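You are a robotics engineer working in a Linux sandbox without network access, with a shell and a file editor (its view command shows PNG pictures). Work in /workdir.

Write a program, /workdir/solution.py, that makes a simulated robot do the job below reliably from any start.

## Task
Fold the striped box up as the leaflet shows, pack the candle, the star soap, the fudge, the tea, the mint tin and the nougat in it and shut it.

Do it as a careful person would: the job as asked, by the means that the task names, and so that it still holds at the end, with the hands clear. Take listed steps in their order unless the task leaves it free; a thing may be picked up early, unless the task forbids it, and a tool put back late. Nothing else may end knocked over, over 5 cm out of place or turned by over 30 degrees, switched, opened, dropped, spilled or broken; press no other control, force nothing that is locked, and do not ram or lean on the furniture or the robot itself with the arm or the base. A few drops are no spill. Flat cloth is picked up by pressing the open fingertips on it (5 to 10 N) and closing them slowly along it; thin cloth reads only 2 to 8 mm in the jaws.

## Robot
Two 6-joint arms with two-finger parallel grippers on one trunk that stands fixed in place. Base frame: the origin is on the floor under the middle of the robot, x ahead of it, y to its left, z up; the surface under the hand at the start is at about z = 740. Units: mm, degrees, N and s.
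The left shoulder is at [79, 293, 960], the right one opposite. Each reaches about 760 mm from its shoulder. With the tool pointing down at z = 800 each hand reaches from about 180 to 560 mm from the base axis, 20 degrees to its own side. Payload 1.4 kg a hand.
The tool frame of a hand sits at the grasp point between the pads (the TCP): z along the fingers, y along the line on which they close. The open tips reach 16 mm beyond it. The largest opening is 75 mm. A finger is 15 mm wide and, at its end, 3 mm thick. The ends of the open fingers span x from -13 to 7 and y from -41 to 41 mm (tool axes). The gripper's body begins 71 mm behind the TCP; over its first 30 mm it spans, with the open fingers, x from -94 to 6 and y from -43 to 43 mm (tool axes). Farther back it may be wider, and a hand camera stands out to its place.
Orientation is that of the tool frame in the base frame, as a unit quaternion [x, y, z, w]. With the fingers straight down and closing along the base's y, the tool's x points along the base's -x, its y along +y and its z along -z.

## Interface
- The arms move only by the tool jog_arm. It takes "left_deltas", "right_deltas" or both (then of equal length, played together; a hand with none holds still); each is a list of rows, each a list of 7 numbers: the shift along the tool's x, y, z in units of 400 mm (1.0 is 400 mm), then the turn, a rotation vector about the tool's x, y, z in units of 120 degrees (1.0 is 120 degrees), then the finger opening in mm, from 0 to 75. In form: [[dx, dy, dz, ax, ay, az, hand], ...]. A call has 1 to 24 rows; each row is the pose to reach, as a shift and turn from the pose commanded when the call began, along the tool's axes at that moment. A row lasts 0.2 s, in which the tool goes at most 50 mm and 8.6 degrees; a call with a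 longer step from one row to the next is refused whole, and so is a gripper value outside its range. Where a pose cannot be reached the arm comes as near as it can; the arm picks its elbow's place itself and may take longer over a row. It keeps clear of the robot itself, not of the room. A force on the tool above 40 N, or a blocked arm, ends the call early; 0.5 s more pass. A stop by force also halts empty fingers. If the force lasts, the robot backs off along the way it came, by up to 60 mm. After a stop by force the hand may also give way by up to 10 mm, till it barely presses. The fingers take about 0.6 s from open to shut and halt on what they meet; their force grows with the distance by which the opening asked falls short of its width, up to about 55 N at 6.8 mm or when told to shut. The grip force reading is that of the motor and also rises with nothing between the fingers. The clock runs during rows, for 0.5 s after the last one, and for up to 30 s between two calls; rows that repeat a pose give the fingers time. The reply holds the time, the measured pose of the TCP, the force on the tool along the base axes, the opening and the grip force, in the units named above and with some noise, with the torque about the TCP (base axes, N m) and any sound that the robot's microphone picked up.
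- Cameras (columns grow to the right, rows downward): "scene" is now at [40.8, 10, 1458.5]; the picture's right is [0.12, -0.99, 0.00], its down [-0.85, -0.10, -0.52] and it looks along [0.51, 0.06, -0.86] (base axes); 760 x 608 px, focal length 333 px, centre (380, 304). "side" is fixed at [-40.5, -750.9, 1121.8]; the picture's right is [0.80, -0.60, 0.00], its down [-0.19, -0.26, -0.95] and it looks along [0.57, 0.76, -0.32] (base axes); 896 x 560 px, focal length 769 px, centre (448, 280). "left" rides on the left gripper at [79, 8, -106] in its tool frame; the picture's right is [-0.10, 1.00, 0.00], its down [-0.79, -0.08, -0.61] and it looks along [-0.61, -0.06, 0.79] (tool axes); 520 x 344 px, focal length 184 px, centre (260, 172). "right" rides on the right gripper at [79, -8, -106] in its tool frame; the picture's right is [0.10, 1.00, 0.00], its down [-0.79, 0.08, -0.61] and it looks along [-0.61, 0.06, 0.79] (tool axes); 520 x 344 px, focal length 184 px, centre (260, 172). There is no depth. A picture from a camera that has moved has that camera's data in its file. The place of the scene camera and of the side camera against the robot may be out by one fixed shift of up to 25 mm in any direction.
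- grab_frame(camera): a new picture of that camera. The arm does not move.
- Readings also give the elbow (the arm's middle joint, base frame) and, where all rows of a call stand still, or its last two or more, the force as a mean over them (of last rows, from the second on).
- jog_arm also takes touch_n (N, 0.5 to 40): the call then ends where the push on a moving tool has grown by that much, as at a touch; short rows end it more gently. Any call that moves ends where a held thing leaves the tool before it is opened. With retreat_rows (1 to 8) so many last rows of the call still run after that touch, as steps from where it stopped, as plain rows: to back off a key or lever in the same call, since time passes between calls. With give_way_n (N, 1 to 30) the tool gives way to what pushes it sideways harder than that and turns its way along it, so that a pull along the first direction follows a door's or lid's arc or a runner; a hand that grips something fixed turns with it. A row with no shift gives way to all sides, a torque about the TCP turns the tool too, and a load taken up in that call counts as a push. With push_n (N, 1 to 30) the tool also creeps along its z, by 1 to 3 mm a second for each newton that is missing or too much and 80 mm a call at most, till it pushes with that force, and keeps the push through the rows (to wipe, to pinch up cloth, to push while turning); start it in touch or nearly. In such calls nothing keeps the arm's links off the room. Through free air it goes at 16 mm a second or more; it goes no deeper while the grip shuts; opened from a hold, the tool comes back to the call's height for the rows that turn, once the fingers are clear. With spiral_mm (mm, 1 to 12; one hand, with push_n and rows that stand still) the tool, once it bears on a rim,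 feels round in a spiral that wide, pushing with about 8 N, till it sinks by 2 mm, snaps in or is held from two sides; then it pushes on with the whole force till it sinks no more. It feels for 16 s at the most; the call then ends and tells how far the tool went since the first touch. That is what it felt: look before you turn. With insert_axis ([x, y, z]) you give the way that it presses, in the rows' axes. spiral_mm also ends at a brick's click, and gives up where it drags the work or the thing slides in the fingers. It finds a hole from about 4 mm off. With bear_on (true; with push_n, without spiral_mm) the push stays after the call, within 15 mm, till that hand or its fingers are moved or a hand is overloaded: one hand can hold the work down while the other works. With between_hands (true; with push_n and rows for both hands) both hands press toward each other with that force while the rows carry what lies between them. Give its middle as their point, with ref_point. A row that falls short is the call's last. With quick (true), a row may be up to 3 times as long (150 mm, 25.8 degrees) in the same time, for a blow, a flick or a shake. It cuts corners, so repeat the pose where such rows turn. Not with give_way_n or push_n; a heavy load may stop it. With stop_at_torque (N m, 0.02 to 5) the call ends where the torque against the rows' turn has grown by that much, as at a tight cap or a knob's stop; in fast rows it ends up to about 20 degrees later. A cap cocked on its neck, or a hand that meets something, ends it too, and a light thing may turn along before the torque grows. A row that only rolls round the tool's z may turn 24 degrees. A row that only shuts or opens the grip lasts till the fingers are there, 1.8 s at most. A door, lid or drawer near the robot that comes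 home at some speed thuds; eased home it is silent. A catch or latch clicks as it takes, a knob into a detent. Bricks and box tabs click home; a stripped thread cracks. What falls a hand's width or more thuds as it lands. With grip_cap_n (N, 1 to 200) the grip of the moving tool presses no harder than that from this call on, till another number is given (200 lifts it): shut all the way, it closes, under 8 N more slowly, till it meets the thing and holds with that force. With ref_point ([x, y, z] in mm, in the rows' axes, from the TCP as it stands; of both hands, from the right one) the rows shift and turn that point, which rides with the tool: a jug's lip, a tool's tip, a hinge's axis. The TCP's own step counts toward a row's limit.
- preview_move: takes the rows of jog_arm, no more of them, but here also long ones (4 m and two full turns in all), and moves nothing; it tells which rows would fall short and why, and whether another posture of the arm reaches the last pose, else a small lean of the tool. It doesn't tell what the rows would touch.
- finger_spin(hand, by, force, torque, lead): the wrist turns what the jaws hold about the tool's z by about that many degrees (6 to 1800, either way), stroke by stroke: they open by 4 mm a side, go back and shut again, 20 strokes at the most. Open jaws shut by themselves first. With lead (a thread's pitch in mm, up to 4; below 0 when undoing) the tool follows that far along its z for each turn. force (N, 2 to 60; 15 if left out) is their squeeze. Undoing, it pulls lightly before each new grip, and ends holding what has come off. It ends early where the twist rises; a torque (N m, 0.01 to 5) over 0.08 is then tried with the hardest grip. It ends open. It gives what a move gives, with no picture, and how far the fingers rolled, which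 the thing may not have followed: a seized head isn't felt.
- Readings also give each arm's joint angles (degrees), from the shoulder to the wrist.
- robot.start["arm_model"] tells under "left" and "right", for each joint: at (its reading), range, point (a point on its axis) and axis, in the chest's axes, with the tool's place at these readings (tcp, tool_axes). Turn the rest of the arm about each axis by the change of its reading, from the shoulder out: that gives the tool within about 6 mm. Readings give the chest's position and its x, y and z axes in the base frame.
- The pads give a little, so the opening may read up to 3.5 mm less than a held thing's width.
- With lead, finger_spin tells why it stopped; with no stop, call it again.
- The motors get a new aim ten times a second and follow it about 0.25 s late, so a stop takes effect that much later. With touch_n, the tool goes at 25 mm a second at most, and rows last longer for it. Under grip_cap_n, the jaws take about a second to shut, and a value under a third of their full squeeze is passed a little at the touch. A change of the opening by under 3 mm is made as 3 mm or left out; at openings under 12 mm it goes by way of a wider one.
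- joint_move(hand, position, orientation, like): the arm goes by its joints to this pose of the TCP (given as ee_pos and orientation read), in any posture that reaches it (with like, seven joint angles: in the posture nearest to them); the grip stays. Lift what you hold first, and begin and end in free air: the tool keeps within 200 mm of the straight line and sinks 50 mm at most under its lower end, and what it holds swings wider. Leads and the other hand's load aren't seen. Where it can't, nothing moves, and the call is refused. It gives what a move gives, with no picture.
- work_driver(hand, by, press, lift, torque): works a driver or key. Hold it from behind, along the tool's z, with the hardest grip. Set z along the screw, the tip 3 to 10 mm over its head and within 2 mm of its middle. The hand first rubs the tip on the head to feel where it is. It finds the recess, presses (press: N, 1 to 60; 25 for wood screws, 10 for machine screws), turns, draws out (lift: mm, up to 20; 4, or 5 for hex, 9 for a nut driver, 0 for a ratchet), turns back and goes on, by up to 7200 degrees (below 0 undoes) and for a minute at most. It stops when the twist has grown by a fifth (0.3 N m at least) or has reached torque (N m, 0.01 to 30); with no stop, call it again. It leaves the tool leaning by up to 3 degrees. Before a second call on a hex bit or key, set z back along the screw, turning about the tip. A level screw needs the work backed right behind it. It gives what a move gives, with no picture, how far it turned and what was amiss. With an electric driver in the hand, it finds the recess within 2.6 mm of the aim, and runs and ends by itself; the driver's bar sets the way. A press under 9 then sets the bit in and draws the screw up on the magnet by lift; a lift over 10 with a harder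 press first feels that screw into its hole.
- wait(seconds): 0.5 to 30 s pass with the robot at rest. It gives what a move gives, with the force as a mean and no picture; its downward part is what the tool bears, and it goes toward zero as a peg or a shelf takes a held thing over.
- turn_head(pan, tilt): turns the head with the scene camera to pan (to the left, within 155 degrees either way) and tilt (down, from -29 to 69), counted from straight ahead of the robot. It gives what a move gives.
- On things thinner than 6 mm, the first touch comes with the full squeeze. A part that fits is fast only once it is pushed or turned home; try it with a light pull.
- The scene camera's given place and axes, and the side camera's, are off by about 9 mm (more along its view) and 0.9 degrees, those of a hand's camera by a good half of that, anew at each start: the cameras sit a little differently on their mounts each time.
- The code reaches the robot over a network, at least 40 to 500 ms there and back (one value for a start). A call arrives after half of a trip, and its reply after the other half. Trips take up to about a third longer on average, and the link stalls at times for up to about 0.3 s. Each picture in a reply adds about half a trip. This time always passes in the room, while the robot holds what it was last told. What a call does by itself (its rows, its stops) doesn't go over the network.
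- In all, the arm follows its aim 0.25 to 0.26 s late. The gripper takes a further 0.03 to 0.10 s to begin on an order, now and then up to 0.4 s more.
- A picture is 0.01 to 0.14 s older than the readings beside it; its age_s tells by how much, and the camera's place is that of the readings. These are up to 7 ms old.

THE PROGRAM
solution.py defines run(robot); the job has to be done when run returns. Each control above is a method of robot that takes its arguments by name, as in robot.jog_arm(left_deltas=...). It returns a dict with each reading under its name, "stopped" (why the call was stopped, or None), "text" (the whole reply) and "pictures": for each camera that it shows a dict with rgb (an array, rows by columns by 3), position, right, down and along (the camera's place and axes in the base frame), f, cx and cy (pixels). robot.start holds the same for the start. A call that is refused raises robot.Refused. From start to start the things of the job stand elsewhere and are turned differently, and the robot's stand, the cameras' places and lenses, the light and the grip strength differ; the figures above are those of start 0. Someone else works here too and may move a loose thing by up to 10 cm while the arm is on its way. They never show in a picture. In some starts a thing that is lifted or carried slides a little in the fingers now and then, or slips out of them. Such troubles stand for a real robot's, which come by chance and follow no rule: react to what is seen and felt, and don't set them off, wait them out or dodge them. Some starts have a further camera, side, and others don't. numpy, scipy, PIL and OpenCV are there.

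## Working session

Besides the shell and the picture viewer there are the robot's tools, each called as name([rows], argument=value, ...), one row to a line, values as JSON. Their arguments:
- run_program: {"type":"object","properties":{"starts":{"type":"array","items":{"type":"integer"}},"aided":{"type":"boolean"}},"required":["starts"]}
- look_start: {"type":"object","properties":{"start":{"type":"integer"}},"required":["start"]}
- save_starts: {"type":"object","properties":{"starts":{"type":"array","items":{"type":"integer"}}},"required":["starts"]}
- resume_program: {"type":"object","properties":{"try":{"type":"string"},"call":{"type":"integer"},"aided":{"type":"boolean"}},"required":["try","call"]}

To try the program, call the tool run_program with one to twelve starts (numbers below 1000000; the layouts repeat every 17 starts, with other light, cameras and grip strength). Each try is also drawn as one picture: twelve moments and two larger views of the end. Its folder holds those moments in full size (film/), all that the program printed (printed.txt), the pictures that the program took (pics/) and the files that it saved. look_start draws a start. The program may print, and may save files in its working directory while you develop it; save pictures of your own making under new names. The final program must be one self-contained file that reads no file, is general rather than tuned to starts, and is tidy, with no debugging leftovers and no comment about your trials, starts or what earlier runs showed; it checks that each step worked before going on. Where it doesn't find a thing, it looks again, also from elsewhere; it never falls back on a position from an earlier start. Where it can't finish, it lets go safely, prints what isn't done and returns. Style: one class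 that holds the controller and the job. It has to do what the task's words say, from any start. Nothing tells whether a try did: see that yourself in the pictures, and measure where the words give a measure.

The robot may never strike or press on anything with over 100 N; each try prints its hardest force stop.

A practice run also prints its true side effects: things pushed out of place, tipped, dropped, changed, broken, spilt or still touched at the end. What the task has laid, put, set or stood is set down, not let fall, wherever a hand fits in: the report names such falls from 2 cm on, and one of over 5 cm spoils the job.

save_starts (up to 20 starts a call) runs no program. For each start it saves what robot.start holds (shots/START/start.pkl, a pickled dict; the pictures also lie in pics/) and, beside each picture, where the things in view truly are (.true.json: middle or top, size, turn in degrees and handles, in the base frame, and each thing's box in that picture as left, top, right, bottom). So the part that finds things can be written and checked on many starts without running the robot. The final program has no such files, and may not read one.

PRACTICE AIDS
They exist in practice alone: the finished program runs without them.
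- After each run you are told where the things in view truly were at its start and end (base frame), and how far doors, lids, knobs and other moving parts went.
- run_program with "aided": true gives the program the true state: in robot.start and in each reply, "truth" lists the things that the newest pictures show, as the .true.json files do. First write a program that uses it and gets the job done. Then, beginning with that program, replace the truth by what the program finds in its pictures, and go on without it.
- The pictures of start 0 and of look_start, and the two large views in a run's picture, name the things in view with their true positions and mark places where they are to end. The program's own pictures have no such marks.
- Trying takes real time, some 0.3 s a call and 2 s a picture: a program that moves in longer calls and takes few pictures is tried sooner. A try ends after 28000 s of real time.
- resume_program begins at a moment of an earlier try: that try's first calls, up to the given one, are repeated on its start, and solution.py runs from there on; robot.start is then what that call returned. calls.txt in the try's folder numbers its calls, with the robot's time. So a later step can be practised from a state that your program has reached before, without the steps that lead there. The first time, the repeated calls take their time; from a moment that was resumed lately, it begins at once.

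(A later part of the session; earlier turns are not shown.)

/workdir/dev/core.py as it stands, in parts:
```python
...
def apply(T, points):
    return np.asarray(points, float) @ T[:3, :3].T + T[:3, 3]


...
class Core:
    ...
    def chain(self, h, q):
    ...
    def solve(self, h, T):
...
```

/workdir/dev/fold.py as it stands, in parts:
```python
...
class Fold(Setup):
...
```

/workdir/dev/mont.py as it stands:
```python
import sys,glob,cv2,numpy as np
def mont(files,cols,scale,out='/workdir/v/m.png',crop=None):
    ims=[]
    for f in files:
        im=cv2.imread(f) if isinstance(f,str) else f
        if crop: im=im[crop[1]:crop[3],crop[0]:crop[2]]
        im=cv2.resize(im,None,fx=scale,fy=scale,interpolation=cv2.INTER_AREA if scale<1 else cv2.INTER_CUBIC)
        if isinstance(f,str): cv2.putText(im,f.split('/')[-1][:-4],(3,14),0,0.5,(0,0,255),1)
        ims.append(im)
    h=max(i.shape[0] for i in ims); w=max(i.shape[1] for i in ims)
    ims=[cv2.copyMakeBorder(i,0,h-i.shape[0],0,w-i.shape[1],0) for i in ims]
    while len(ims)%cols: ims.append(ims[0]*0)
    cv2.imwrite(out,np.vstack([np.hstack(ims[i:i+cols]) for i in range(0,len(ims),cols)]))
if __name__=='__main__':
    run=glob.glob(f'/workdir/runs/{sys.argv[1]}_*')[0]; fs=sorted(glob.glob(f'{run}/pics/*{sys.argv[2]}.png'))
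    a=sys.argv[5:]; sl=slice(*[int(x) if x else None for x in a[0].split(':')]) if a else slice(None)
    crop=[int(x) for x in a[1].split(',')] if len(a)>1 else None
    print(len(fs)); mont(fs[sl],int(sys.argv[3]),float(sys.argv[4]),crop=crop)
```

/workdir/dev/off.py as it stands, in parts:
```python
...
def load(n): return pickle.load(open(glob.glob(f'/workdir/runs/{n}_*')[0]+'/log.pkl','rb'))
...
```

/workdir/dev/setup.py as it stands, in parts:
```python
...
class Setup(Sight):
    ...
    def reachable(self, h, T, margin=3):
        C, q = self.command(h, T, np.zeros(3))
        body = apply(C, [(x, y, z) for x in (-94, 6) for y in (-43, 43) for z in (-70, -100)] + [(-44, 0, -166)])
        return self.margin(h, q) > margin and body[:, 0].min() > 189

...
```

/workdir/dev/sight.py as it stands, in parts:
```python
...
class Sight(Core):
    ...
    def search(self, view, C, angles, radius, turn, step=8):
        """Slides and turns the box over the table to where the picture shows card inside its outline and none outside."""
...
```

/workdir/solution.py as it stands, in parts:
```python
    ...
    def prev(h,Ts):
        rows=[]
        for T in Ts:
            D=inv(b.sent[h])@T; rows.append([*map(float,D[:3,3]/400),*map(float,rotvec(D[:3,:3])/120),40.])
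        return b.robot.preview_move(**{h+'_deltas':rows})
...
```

run_program(starts=[12], aided=true)

```text
start 12: the program ran to its end; ended at 18 s after 55 calls; force stops 0; side effects: none; picture: runs/040_start12/film.png
truly, at the start (base frame, mm): striped box middle [349.0, -190.0, 741.0], turned 172.0 degrees; candle middle [415.0, 219.0, 759.0], turned 26.0 degrees; striped box inside top [349.0, -192.0, 742.0], turned 172.0 degrees; star soap middle [479.0, 247.0, 758.0], turned 13.0 degrees; fudge middle [444.0, 144.0, 758.0], turned 109.0 degrees; tea middle [509.0, 170.0, 759.0], turned 28.0 degrees; mint tin middle [474.0, 70.0, 758.0], turned 10.0 degrees; nougat middle [539.0, 96.0, 758.0], turned 116.0 degrees; striped box front wall middle [363.0, -96.0, 741.0], turned to -0.0 degrees (shut 90.0, open 0.0); striped box wall top middle [367.0, -68.0, 741.0], turned to -0.0 degrees (shut 90.0, open 0.0); striped box inner wall middle [371.0, -40.0, 741.0], turned to -0.0 degrees (shut 90.0, open 0.0); striped box right front ear middle [248.0, -78.0, 741.0], turned to -0.0 degrees (shut 90.0, open 0.0); striped box right side middle [233.0, -173.0, 741.0], turned to -0.0 degrees (shut 90.0, open 0.0); treats board middle [477.0, 157.0, 744.0], turned 22.0 degrees; striped box left front ear middle [479.0, -112.0, 741.0], turned to -0.0 degrees (shut 90.0, open 0.0); striped box left side middle [465.0, -207.0, 741.0], turned to -0.0 degrees (shut 90.0, open 0.0)
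truly, at the end (base frame, mm): striped box middle [349.0, -190.0, 741.0], turned 172.0 degrees; candle middle [415.0, 219.0, 759.0], turned 26.0 degrees; striped box inside top [349.0, -192.0, 742.0], turned 172.0 degrees; star soap middle [479.0, 247.0, 758.0], turned 13.0 degrees; fudge middle [444.0, 144.0, 758.0], turned 109.0 degrees; tea middle [509.0, 170.0, 759.0], turned 28.0 degrees; mint tin middle [474.0, 70.0, 758.0], turned 10.0 degrees; nougat middle [539.0, 96.0, 758.0], turned 116.0 degrees; striped box lid flap middle [309.0, -463.0, 741.0], turned to 0.0 degrees (shut 90.0, open 0.0); treats board middle [477.0, 157.0, 744.0], turned 22.0 degrees; striped box right lid wing middle [215.0, -364.0, 741.0], turned to 0.0 degrees (shut 90.0, open 0.0); striped box lid middle [322.0, -376.0, 741.0], turned to 0.0 degrees (shut 90.0, open 0.0); striped box left lid wing middle [428.0, -395.0, 741.0], turned to 0.0 degrees (shut 90.0, open 0.0); striped box inner wall middle [371.0, -40.0, 741.0], turned to -0.0 degrees (shut 90.0, open 0.0); striped box back wall middle [335.0, -285.0, 741.0], turned to -0.0 degrees (shut 90.0, open 0.0); striped box right back ear middle [220.0, -267.0, 741.0], turned to 0.0 degrees (shut 90.0, open 0.0)
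truly, parts that move: striped box front wall turns from 90 (shut) to 0 (open) degrees: -0 at the start, -0 to -0 on the way, -0 at the end; striped box wall top turns from 90 (shut) to 0 (open) degrees: -0 at the start, -0 to -0 on the way, -0 at the end; striped box inner wall turns from 90 (shut) to 0 (open) degrees: -0 at the start, -0 to -0 on the way, -0 at the end; striped box right front ear turns from 90 (shut) to 0 (open) degrees: -0 at the start, -0 to -0 on the way, -0 at the end; striped box right side turns from 90 (shut) to 0 (open) degrees: -0 at the start, -0 to -0 on the way, -0 at the end; striped box left front ear turns from 90 (shut) to 0 (open) degrees: -0 at the start, -0 to -0 on the way, -0 at the end; striped box left side turns from 90 (shut) to 0 (open) degrees: -0 at the start, -0 to -0 on the way, -0 at the end; striped box lid flap turns from 90 (shut) to 0 (open) degrees: 0 at the start, 0 to 0 on the way, 0 at the end
```

```bash
cd /workdir; cut -c1-900 runs/040_start12/log.txt; python3 - <<'EOF_PY'
import pickle
o=pickle.load(open('/workdir/runs/040_start12/prev.pkl','rb'))
for r in o[:6]: print(r[:5],r[6][:500])
EOF_PY
```

```text
3 5s {'stopped': 'None', 'text': 'left hand would fall short: row 1, 2, 3, 23, 24 (row 1: joint 4 at its end (1 is at the shoulder); short by 20.0 mm and 0.0 degrees; no clear posture reaches the last pose from here)', 'left hand would fall short': 'row 1, 2, 3, 23, 24 (row 1: joint 4 at its end (1 is at the shoulder); short by 20.0 mm and 0.0 degrees; no clear posture reaches the last pose from here)', 'pictures': '{}'}
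(-140, 770, 180, 0, 0) left hand would fall short: row 1, 2, 3, 23, 24 (row 1: joint 4 at its end (1 is at the shoulder); short by 20.0 mm and 0.0 degrees; no clear posture reaches the last pose from here)
(-140, 770, 180, 22, 0) left hand would fall short: row 6, 7, 8, 9, 10, 11, 12, 13, 14, 15, 16, 17, 18, 19, 20, 21, 22, 23, 24 (row 6: the arm would meet the robot's body; short by 8.0 mm and 0.0 degrees; no clear posture reaches the last pose from here)
(-140, 770, 180, 35, 0) left hand would fall short: row 4, 5, 6, 7, 8, 9, 10, 11, 12, 13, 14, 15, 16, 17, 18, 19, 20, 21, 22, 23, 24 (row 4: the arm would meet the robot's body; short by 11.0 mm and 0.0 degrees; no clear posture reaches the last pose from here)
(-140, 770, 180, 22, 180) left hand would fall short: row 1, 2, 3, 4, 5, 6, 7, 8, 9, 10, 11, 12, 13, 14, 24 (row 1: joint 4 at its end (1 is at the shoulder); short by 108.0 mm and 7.0 degrees; no clear posture reaches the last pose from here)
(-140, 770, 90, 0, 0) left hand would fall short: row 1, 2, 3, 4, 5, 6, 16, 17, 18, 19, 20, 21, 22, 23, 24 (row 1: joint 4 at its end (1 is at the shoulder); short by 43.0 mm and 10.0 degrees; no clear posture reaches the last pose from here)
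(-140, 770, 90, 22, 0) left hand would fall short: row 13, 14, 15, 16, 17, 18, 19, 20, 21, 22, 23, 24 (row 13: the arm would meet the robot's body; short by 11.0 mm and 0.0 degrees; no clear posture reaches the last pose from here)
```

```bash
cd /workdir; python3 - <<'EOF_PY'
import pickle,re,sys
sys.path.insert(0,'dev')
from fold import *
np.set_printoptions(precision=0,suppress=True,linewidth=200)
b=Fold.__new__(Fold); b.__dict__.update(pickle.load(open('/workdir/state/e.pkl','rb')))
o=pickle.load(open('/workdir/runs/040_start12/prev.pkl','rb'))
for y,z,cam,lean,way,Ts,t in o:
    m=re.search(r'short: row ([\d, ]+) \(row (\d+): ([^;]*);',t)
    if not m: print(y,z,cam,lean,way,'ok'); continue
    rows=[int(x) for x in m.group(1).split(',')]
    k=24
    while k in rows: k-=1
    if k in(0,24): print(y,z,cam,lean,way,'-',k,m.group(3)[:20]); continue
    T=Ts[k-1]; q=b.solve('left',T); _,pts,_=b.chain('left',q)
    print(y,z,cam,lean,way,'tipx',340-8*(k-1),m.group(3)[-12:],'cam',apply(T,[90,8,-120]),'tail',apply(T,[-94,0,-70]),'wrist',pts[4],'knuckle',pts[3], b.reachable('left',T))
EOF_PY
```

```text
-140 770 180 0 0 tipx 172 he shoulder) cam [  82. -132.  906.] tail [ 266. -140.  856.] wrist [ 216. -140.  952.] knuckle [ 216. -140. 1026.] False
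-140 770 180 22 0 tipx 308 robot's body cam [ 174. -132.  862.] tail [ 363. -140.  885.] wrist [ 281. -140.  955.] knuckle [ 275. -128. 1028.] True
-140 770 180 35 0 tipx 324 robot's body cam [ 172. -132.  830.] tail [ 352. -140.  894.] wrist [ 256. -140.  945.] knuckle [ 247. -121. 1016.] True
-140 770 180 22 180 tipx 164 he shoulder) cam [ 131. -132.  930.] tail [ 283. -140.  815.] wrist [ 273. -140.  923.] knuckle [ 279. -152.  995.] True
-140 770 90 0 0 tipx 228 he shoulder) cam [236. -50. 906.] tail [ 228. -234.  856.] wrist [ 228. -184.  952.] knuckle [ 228. -184. 1026.] False
-140 770 90 22 0 tipx 252 robot's body cam [208. -50. 899.] tail [ 220. -234.  850.] wrist [ 184. -184.  939.] knuckle [ 182. -177. 1013.] False
-140 770 90 35 0 tipx 268 robot's body cam [197. -50. 886.] tail [ 219. -234.  840.] wrist [ 163. -184.  919.] knuckle [ 161. -174.  992.] False
-140 770 90 22 270 tipx 228 robot's body cam [236.  -6. 862.] tail [ 228. -195.  885.] wrist [ 228. -113.  955.] knuckle [ 218.  -89. 1025.] True
-140 770 180 25 270 tipx 172 robot's body cam [ 82. -75. 890.] tail [ 266. -104.  848.] wrist [216. -63. 935.] knuckle [ 205.  -36. 1003.] False
-140 770 135 25 315 tipx 276 robot's body cam [183. -36. 855.] tail [ 311. -175.  888.] wrist [ 250. -114.  954.] knuckle [ 237.  -87. 1022.] True
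-140 770 45 0 0 tipx 276 robot's body cam [345. -82. 906.] tail [ 210. -206.  856.] wrist [ 245. -171.  952.] knuckle [ 245. -171. 1026.] False
-140 770 225 0 0 tipx 212 robot's body cam [ 143. -198.  906.] tail [278. -74. 856.] wrist [ 243. -109.  952.] knuckle [ 243. -109. 1026.] False
-140 770 45 25 315 tipx 300 robot's body cam [328. -41. 897.] tail [ 208. -181.  848.] wrist [ 214. -117.  935.] knuckle [ 204.  -90. 1003.] False
-140 850 180 0 0 tipx 172 he shoulder) cam [  82. -132.  986.] tail [ 266. -140.  936.] wrist [ 216. -140. 1032.] knuckle [ 216. -140. 1106.] False
-140 850 180 22 0 tipx 180 robot's body cam [  46. -132.  942.] tail [ 235. -140.  965.] wrist [ 153. -140. 1035.] knuckle [ 151. -134. 1109.] False
-140 850 180 35 0 tipx 180 robot's body cam [  28. -132.  910.] tail [ 208. -140.  974.] wrist [ 112. -140. 1025.] knuckle [ 111. -134. 1098.] False
-140 850 180 22 180 tipx 172 he shoulder) cam [ 139. -132. 1010.] tail [ 291. -140.  895.] wrist [ 281. -140. 1003.] knuckle [ 287. -152. 1075.] True
-140 850 90 0 0 tipx 204 he shoulder) cam [212. -50. 986.] tail [ 204. -234.  936.] wrist [ 204. -184. 1032.] knuckle [ 204. -184. 1106.] False
-140 850 90 22 0 tipx 220 robot's body cam [176. -50. 979.] tail [ 188. -234.  930.] wrist [ 152. -184. 1019.] knuckle [ 151. -179. 1093.] False
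-140 850 90 35 0 tipx 236 robot's body cam [165. -50. 966.] tail [ 187. -234.  920.] wrist [ 131. -184.  999.] knuckle [ 130. -177. 1073.] False
-140 850 90 22 270 tipx 204 robot's body cam [212.  -6. 942.] tail [ 204. -195.  965.] wrist [ 204. -113. 1035.] knuckle [ 195.  -88. 1105.] False
-140 850 180 25 270 tipx 172 robot's body cam [ 82. -75. 970.] tail [ 266. -104.  928.] wrist [ 216.  -63. 1015.] knuckle [ 205.  -36. 1083.] False
-140 850 135 25 315 tipx 204 robot's body cam [111. -36. 935.] tail [ 239. -175.  968.] wrist [ 178. -114. 1034.] knuckle [ 170.  -87. 1102.] False
-140 850 45 0 0 tipx 204 he shoulder) cam [273. -82. 986.] tail [ 138. -206.  936.] wrist [ 173. -171. 1032.] knuckle [ 173. -171. 1106.] False
-140 850 225 0 0 tipx 196 robot's body cam [ 127. -198.  986.] tail [262. -74. 936.] wrist [ 227. -109. 1032.] knuckle [ 227. -109. 1106.] False
-140 850 45 25 315 tipx 228 robot's body cam [256. -41. 977.] tail [ 136. -181.  928.] wrist [ 142. -117. 1015.] knuckle [ 137.  -90. 1084.] False
0 770 180 0 0 tipx 172 robot's body cam [ 82.   8. 906.] tail [266.  -0. 856.] wrist [216.   0. 952.] knuckle [ 216.    0. 1026.] False
0 770 180 22 0 tipx 308 robot's body cam [174.   8. 862.] tail [363.  -0. 885.] wrist [281.   0. 955.] knuckle [ 270.   14. 1027.] True
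0 770 180 35 0 tipx 324 robot's body cam [172.   8. 830.] tail [352.  -0. 894.] wrist [256.   0. 945.] knuckle [ 241.   22. 1014.] True
0 770 180 22 180 tipx 164 robot's body cam [131.   8. 930.] tail [283.  -0. 815.] wrist [273.   0. 923.] knuckle [283. -14. 995.] True
0 770 90 0 0 tipx 228 robot's body cam [236.  90. 906.] tail [228. -94. 856.] wrist [228. -44. 952.] knuckle [ 228.  -44. 1026.] True
0 770 90 22 0 tipx 252 robot's body cam [208.  90. 899.] tail [220. -94. 850.] wrist [184. -44. 939.] knuckle [ 180.  -35. 1012.] False
0 770 90 35 0 tipx 268 robot's body cam [197.  90. 886.] tail [219. -94. 840.] wrist [163. -44. 919.] knuckle [159. -30. 992.] False
0 770 90 22 270 tipx 228 robot's body cam [236. 134. 862.] tail [228. -55. 885.] wrist [228.  27. 955.] knuckle [ 215.   48. 1025.] True
0 770 180 25 270 tipx 172 robot's body cam [ 82.  65. 890.] tail [266.  36. 848.] wrist [216.  77. 935.] knuckle [ 201.   99. 1004.] False
0 770 135 25 315 tipx 276 robot's body cam [183. 104. 855.] tail [311. -35. 888.] wrist [250.  26. 954.] knuckle [ 232.   52. 1021.] True
0 770 45 0 0 tipx 276 robot's body cam [345.  58. 906.] tail [210. -66. 856.] wrist [245. -31. 952.] knuckle [ 245.  -31. 1026.] False
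0 770 225 0 0 tipx 212 robot's body cam [143. -58. 906.] tail [278.  66. 856.] wrist [243.  31. 952.] knuckle [ 243.   31. 1026.] False
0 770 45 25 315 tipx 300 robot's body cam [328.  99. 897.] tail [208. -41. 848.] wrist [214.  23. 935.] knuckle [ 200.   50. 1003.] False
100 770 180 0 0 tipx 172 robot's body cam [ 82. 108. 906.] tail [266. 100. 856.] wrist [216. 100. 952.] knuckle [ 216.  100. 1026.] False
100 770 180 22 0 tipx 308 robot's body cam [174. 108. 862.] tail [363. 100. 885.] wrist [281. 100. 955.] knuckle [ 265.  114. 1026.] True
100 770 180 35 0 tipx 332 robot's body cam [180. 108. 830.] tail [360. 100. 894.] wrist [264. 100. 945.] knuckle [ 240.  123. 1011.] True
100 770 180 22 180 tipx 164 robot's body cam [131. 108. 930.] tail [283. 100. 815.] wrist [273. 100. 923.] knuckle [288.  86. 993.] True
100 770 90 0 0 tipx 228 robot's body cam [236. 190. 906.] tail [228.   6. 856.] wrist [228.  56. 952.] knuckle [ 228.   56. 1026.] True
100 770 90 22 0 tipx 252 robot's body cam [208. 190. 899.] tail [220.   6. 850.] wrist [184.  56. 939.] knuckle [ 178.   68. 1012.] False
100 770 90 35 0 tipx 268 robot's body cam [197. 190. 886.] tail [219.   6. 840.] wrist [163.  56. 919.] knuckle [156.  74. 991.] False
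100 770 90 22 270 tipx 228 robot's body cam [236. 234. 862.] tail [228.  45. 885.] wrist [228. 127. 955.] knuckle [ 214.  142. 1027.] True
100 770 180 25 270 tipx 172 robot's body cam [ 82. 165. 890.] tail [266. 136. 848.] wrist [216. 177. 935.] knuckle [ 200.  190. 1006.] False
100 770 135 25 315 tipx 276 robot's body cam [183. 204. 855.] tail [311.  65. 888.] wrist [250. 126. 954.] knuckle [ 227.  147. 1021.] True
100 770 45 0 0 tipx 276 robot's body cam [345. 158. 906.] tail [210.  34. 856.] wrist [245.  69. 952.] knuckle [ 245.   69. 1026.] False
100 770 225 0 0 tipx 212 robot's body cam [143.  42. 906.] tail [278. 166. 856.] wrist [243. 131. 952.] knuckle [ 243.  131. 1026.] False
100 770 45 25 315 tipx 300 robot's body cam [328. 199. 897.] tail [208.  59. 848.] wrist [214. 123. 935.] knuckle [ 194.  147. 1002.] False
```

```bash
cd /workdir; python3 - <<'EOF_PY'
import sys; sys.path.insert(0,'dev')
from mont import mont
import os
fs=[f'shots/{s}/pics/000_{c}.png' for s in (13,15,1) for c in ('scene','side') if os.path.exists(f'shots/{s}/pics/000_{c}.png')]
print(fs); mont(fs,2,0.85)
EOF_PY
```

```text
['shots/13/pics/000_scene.png', 'shots/13/pics/000_side.png', 'shots/15/pics/000_scene.png', 'shots/15/pics/000_side.png', 'shots/1/pics/000_scene.png', 'shots/1/pics/000_side.png']
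```

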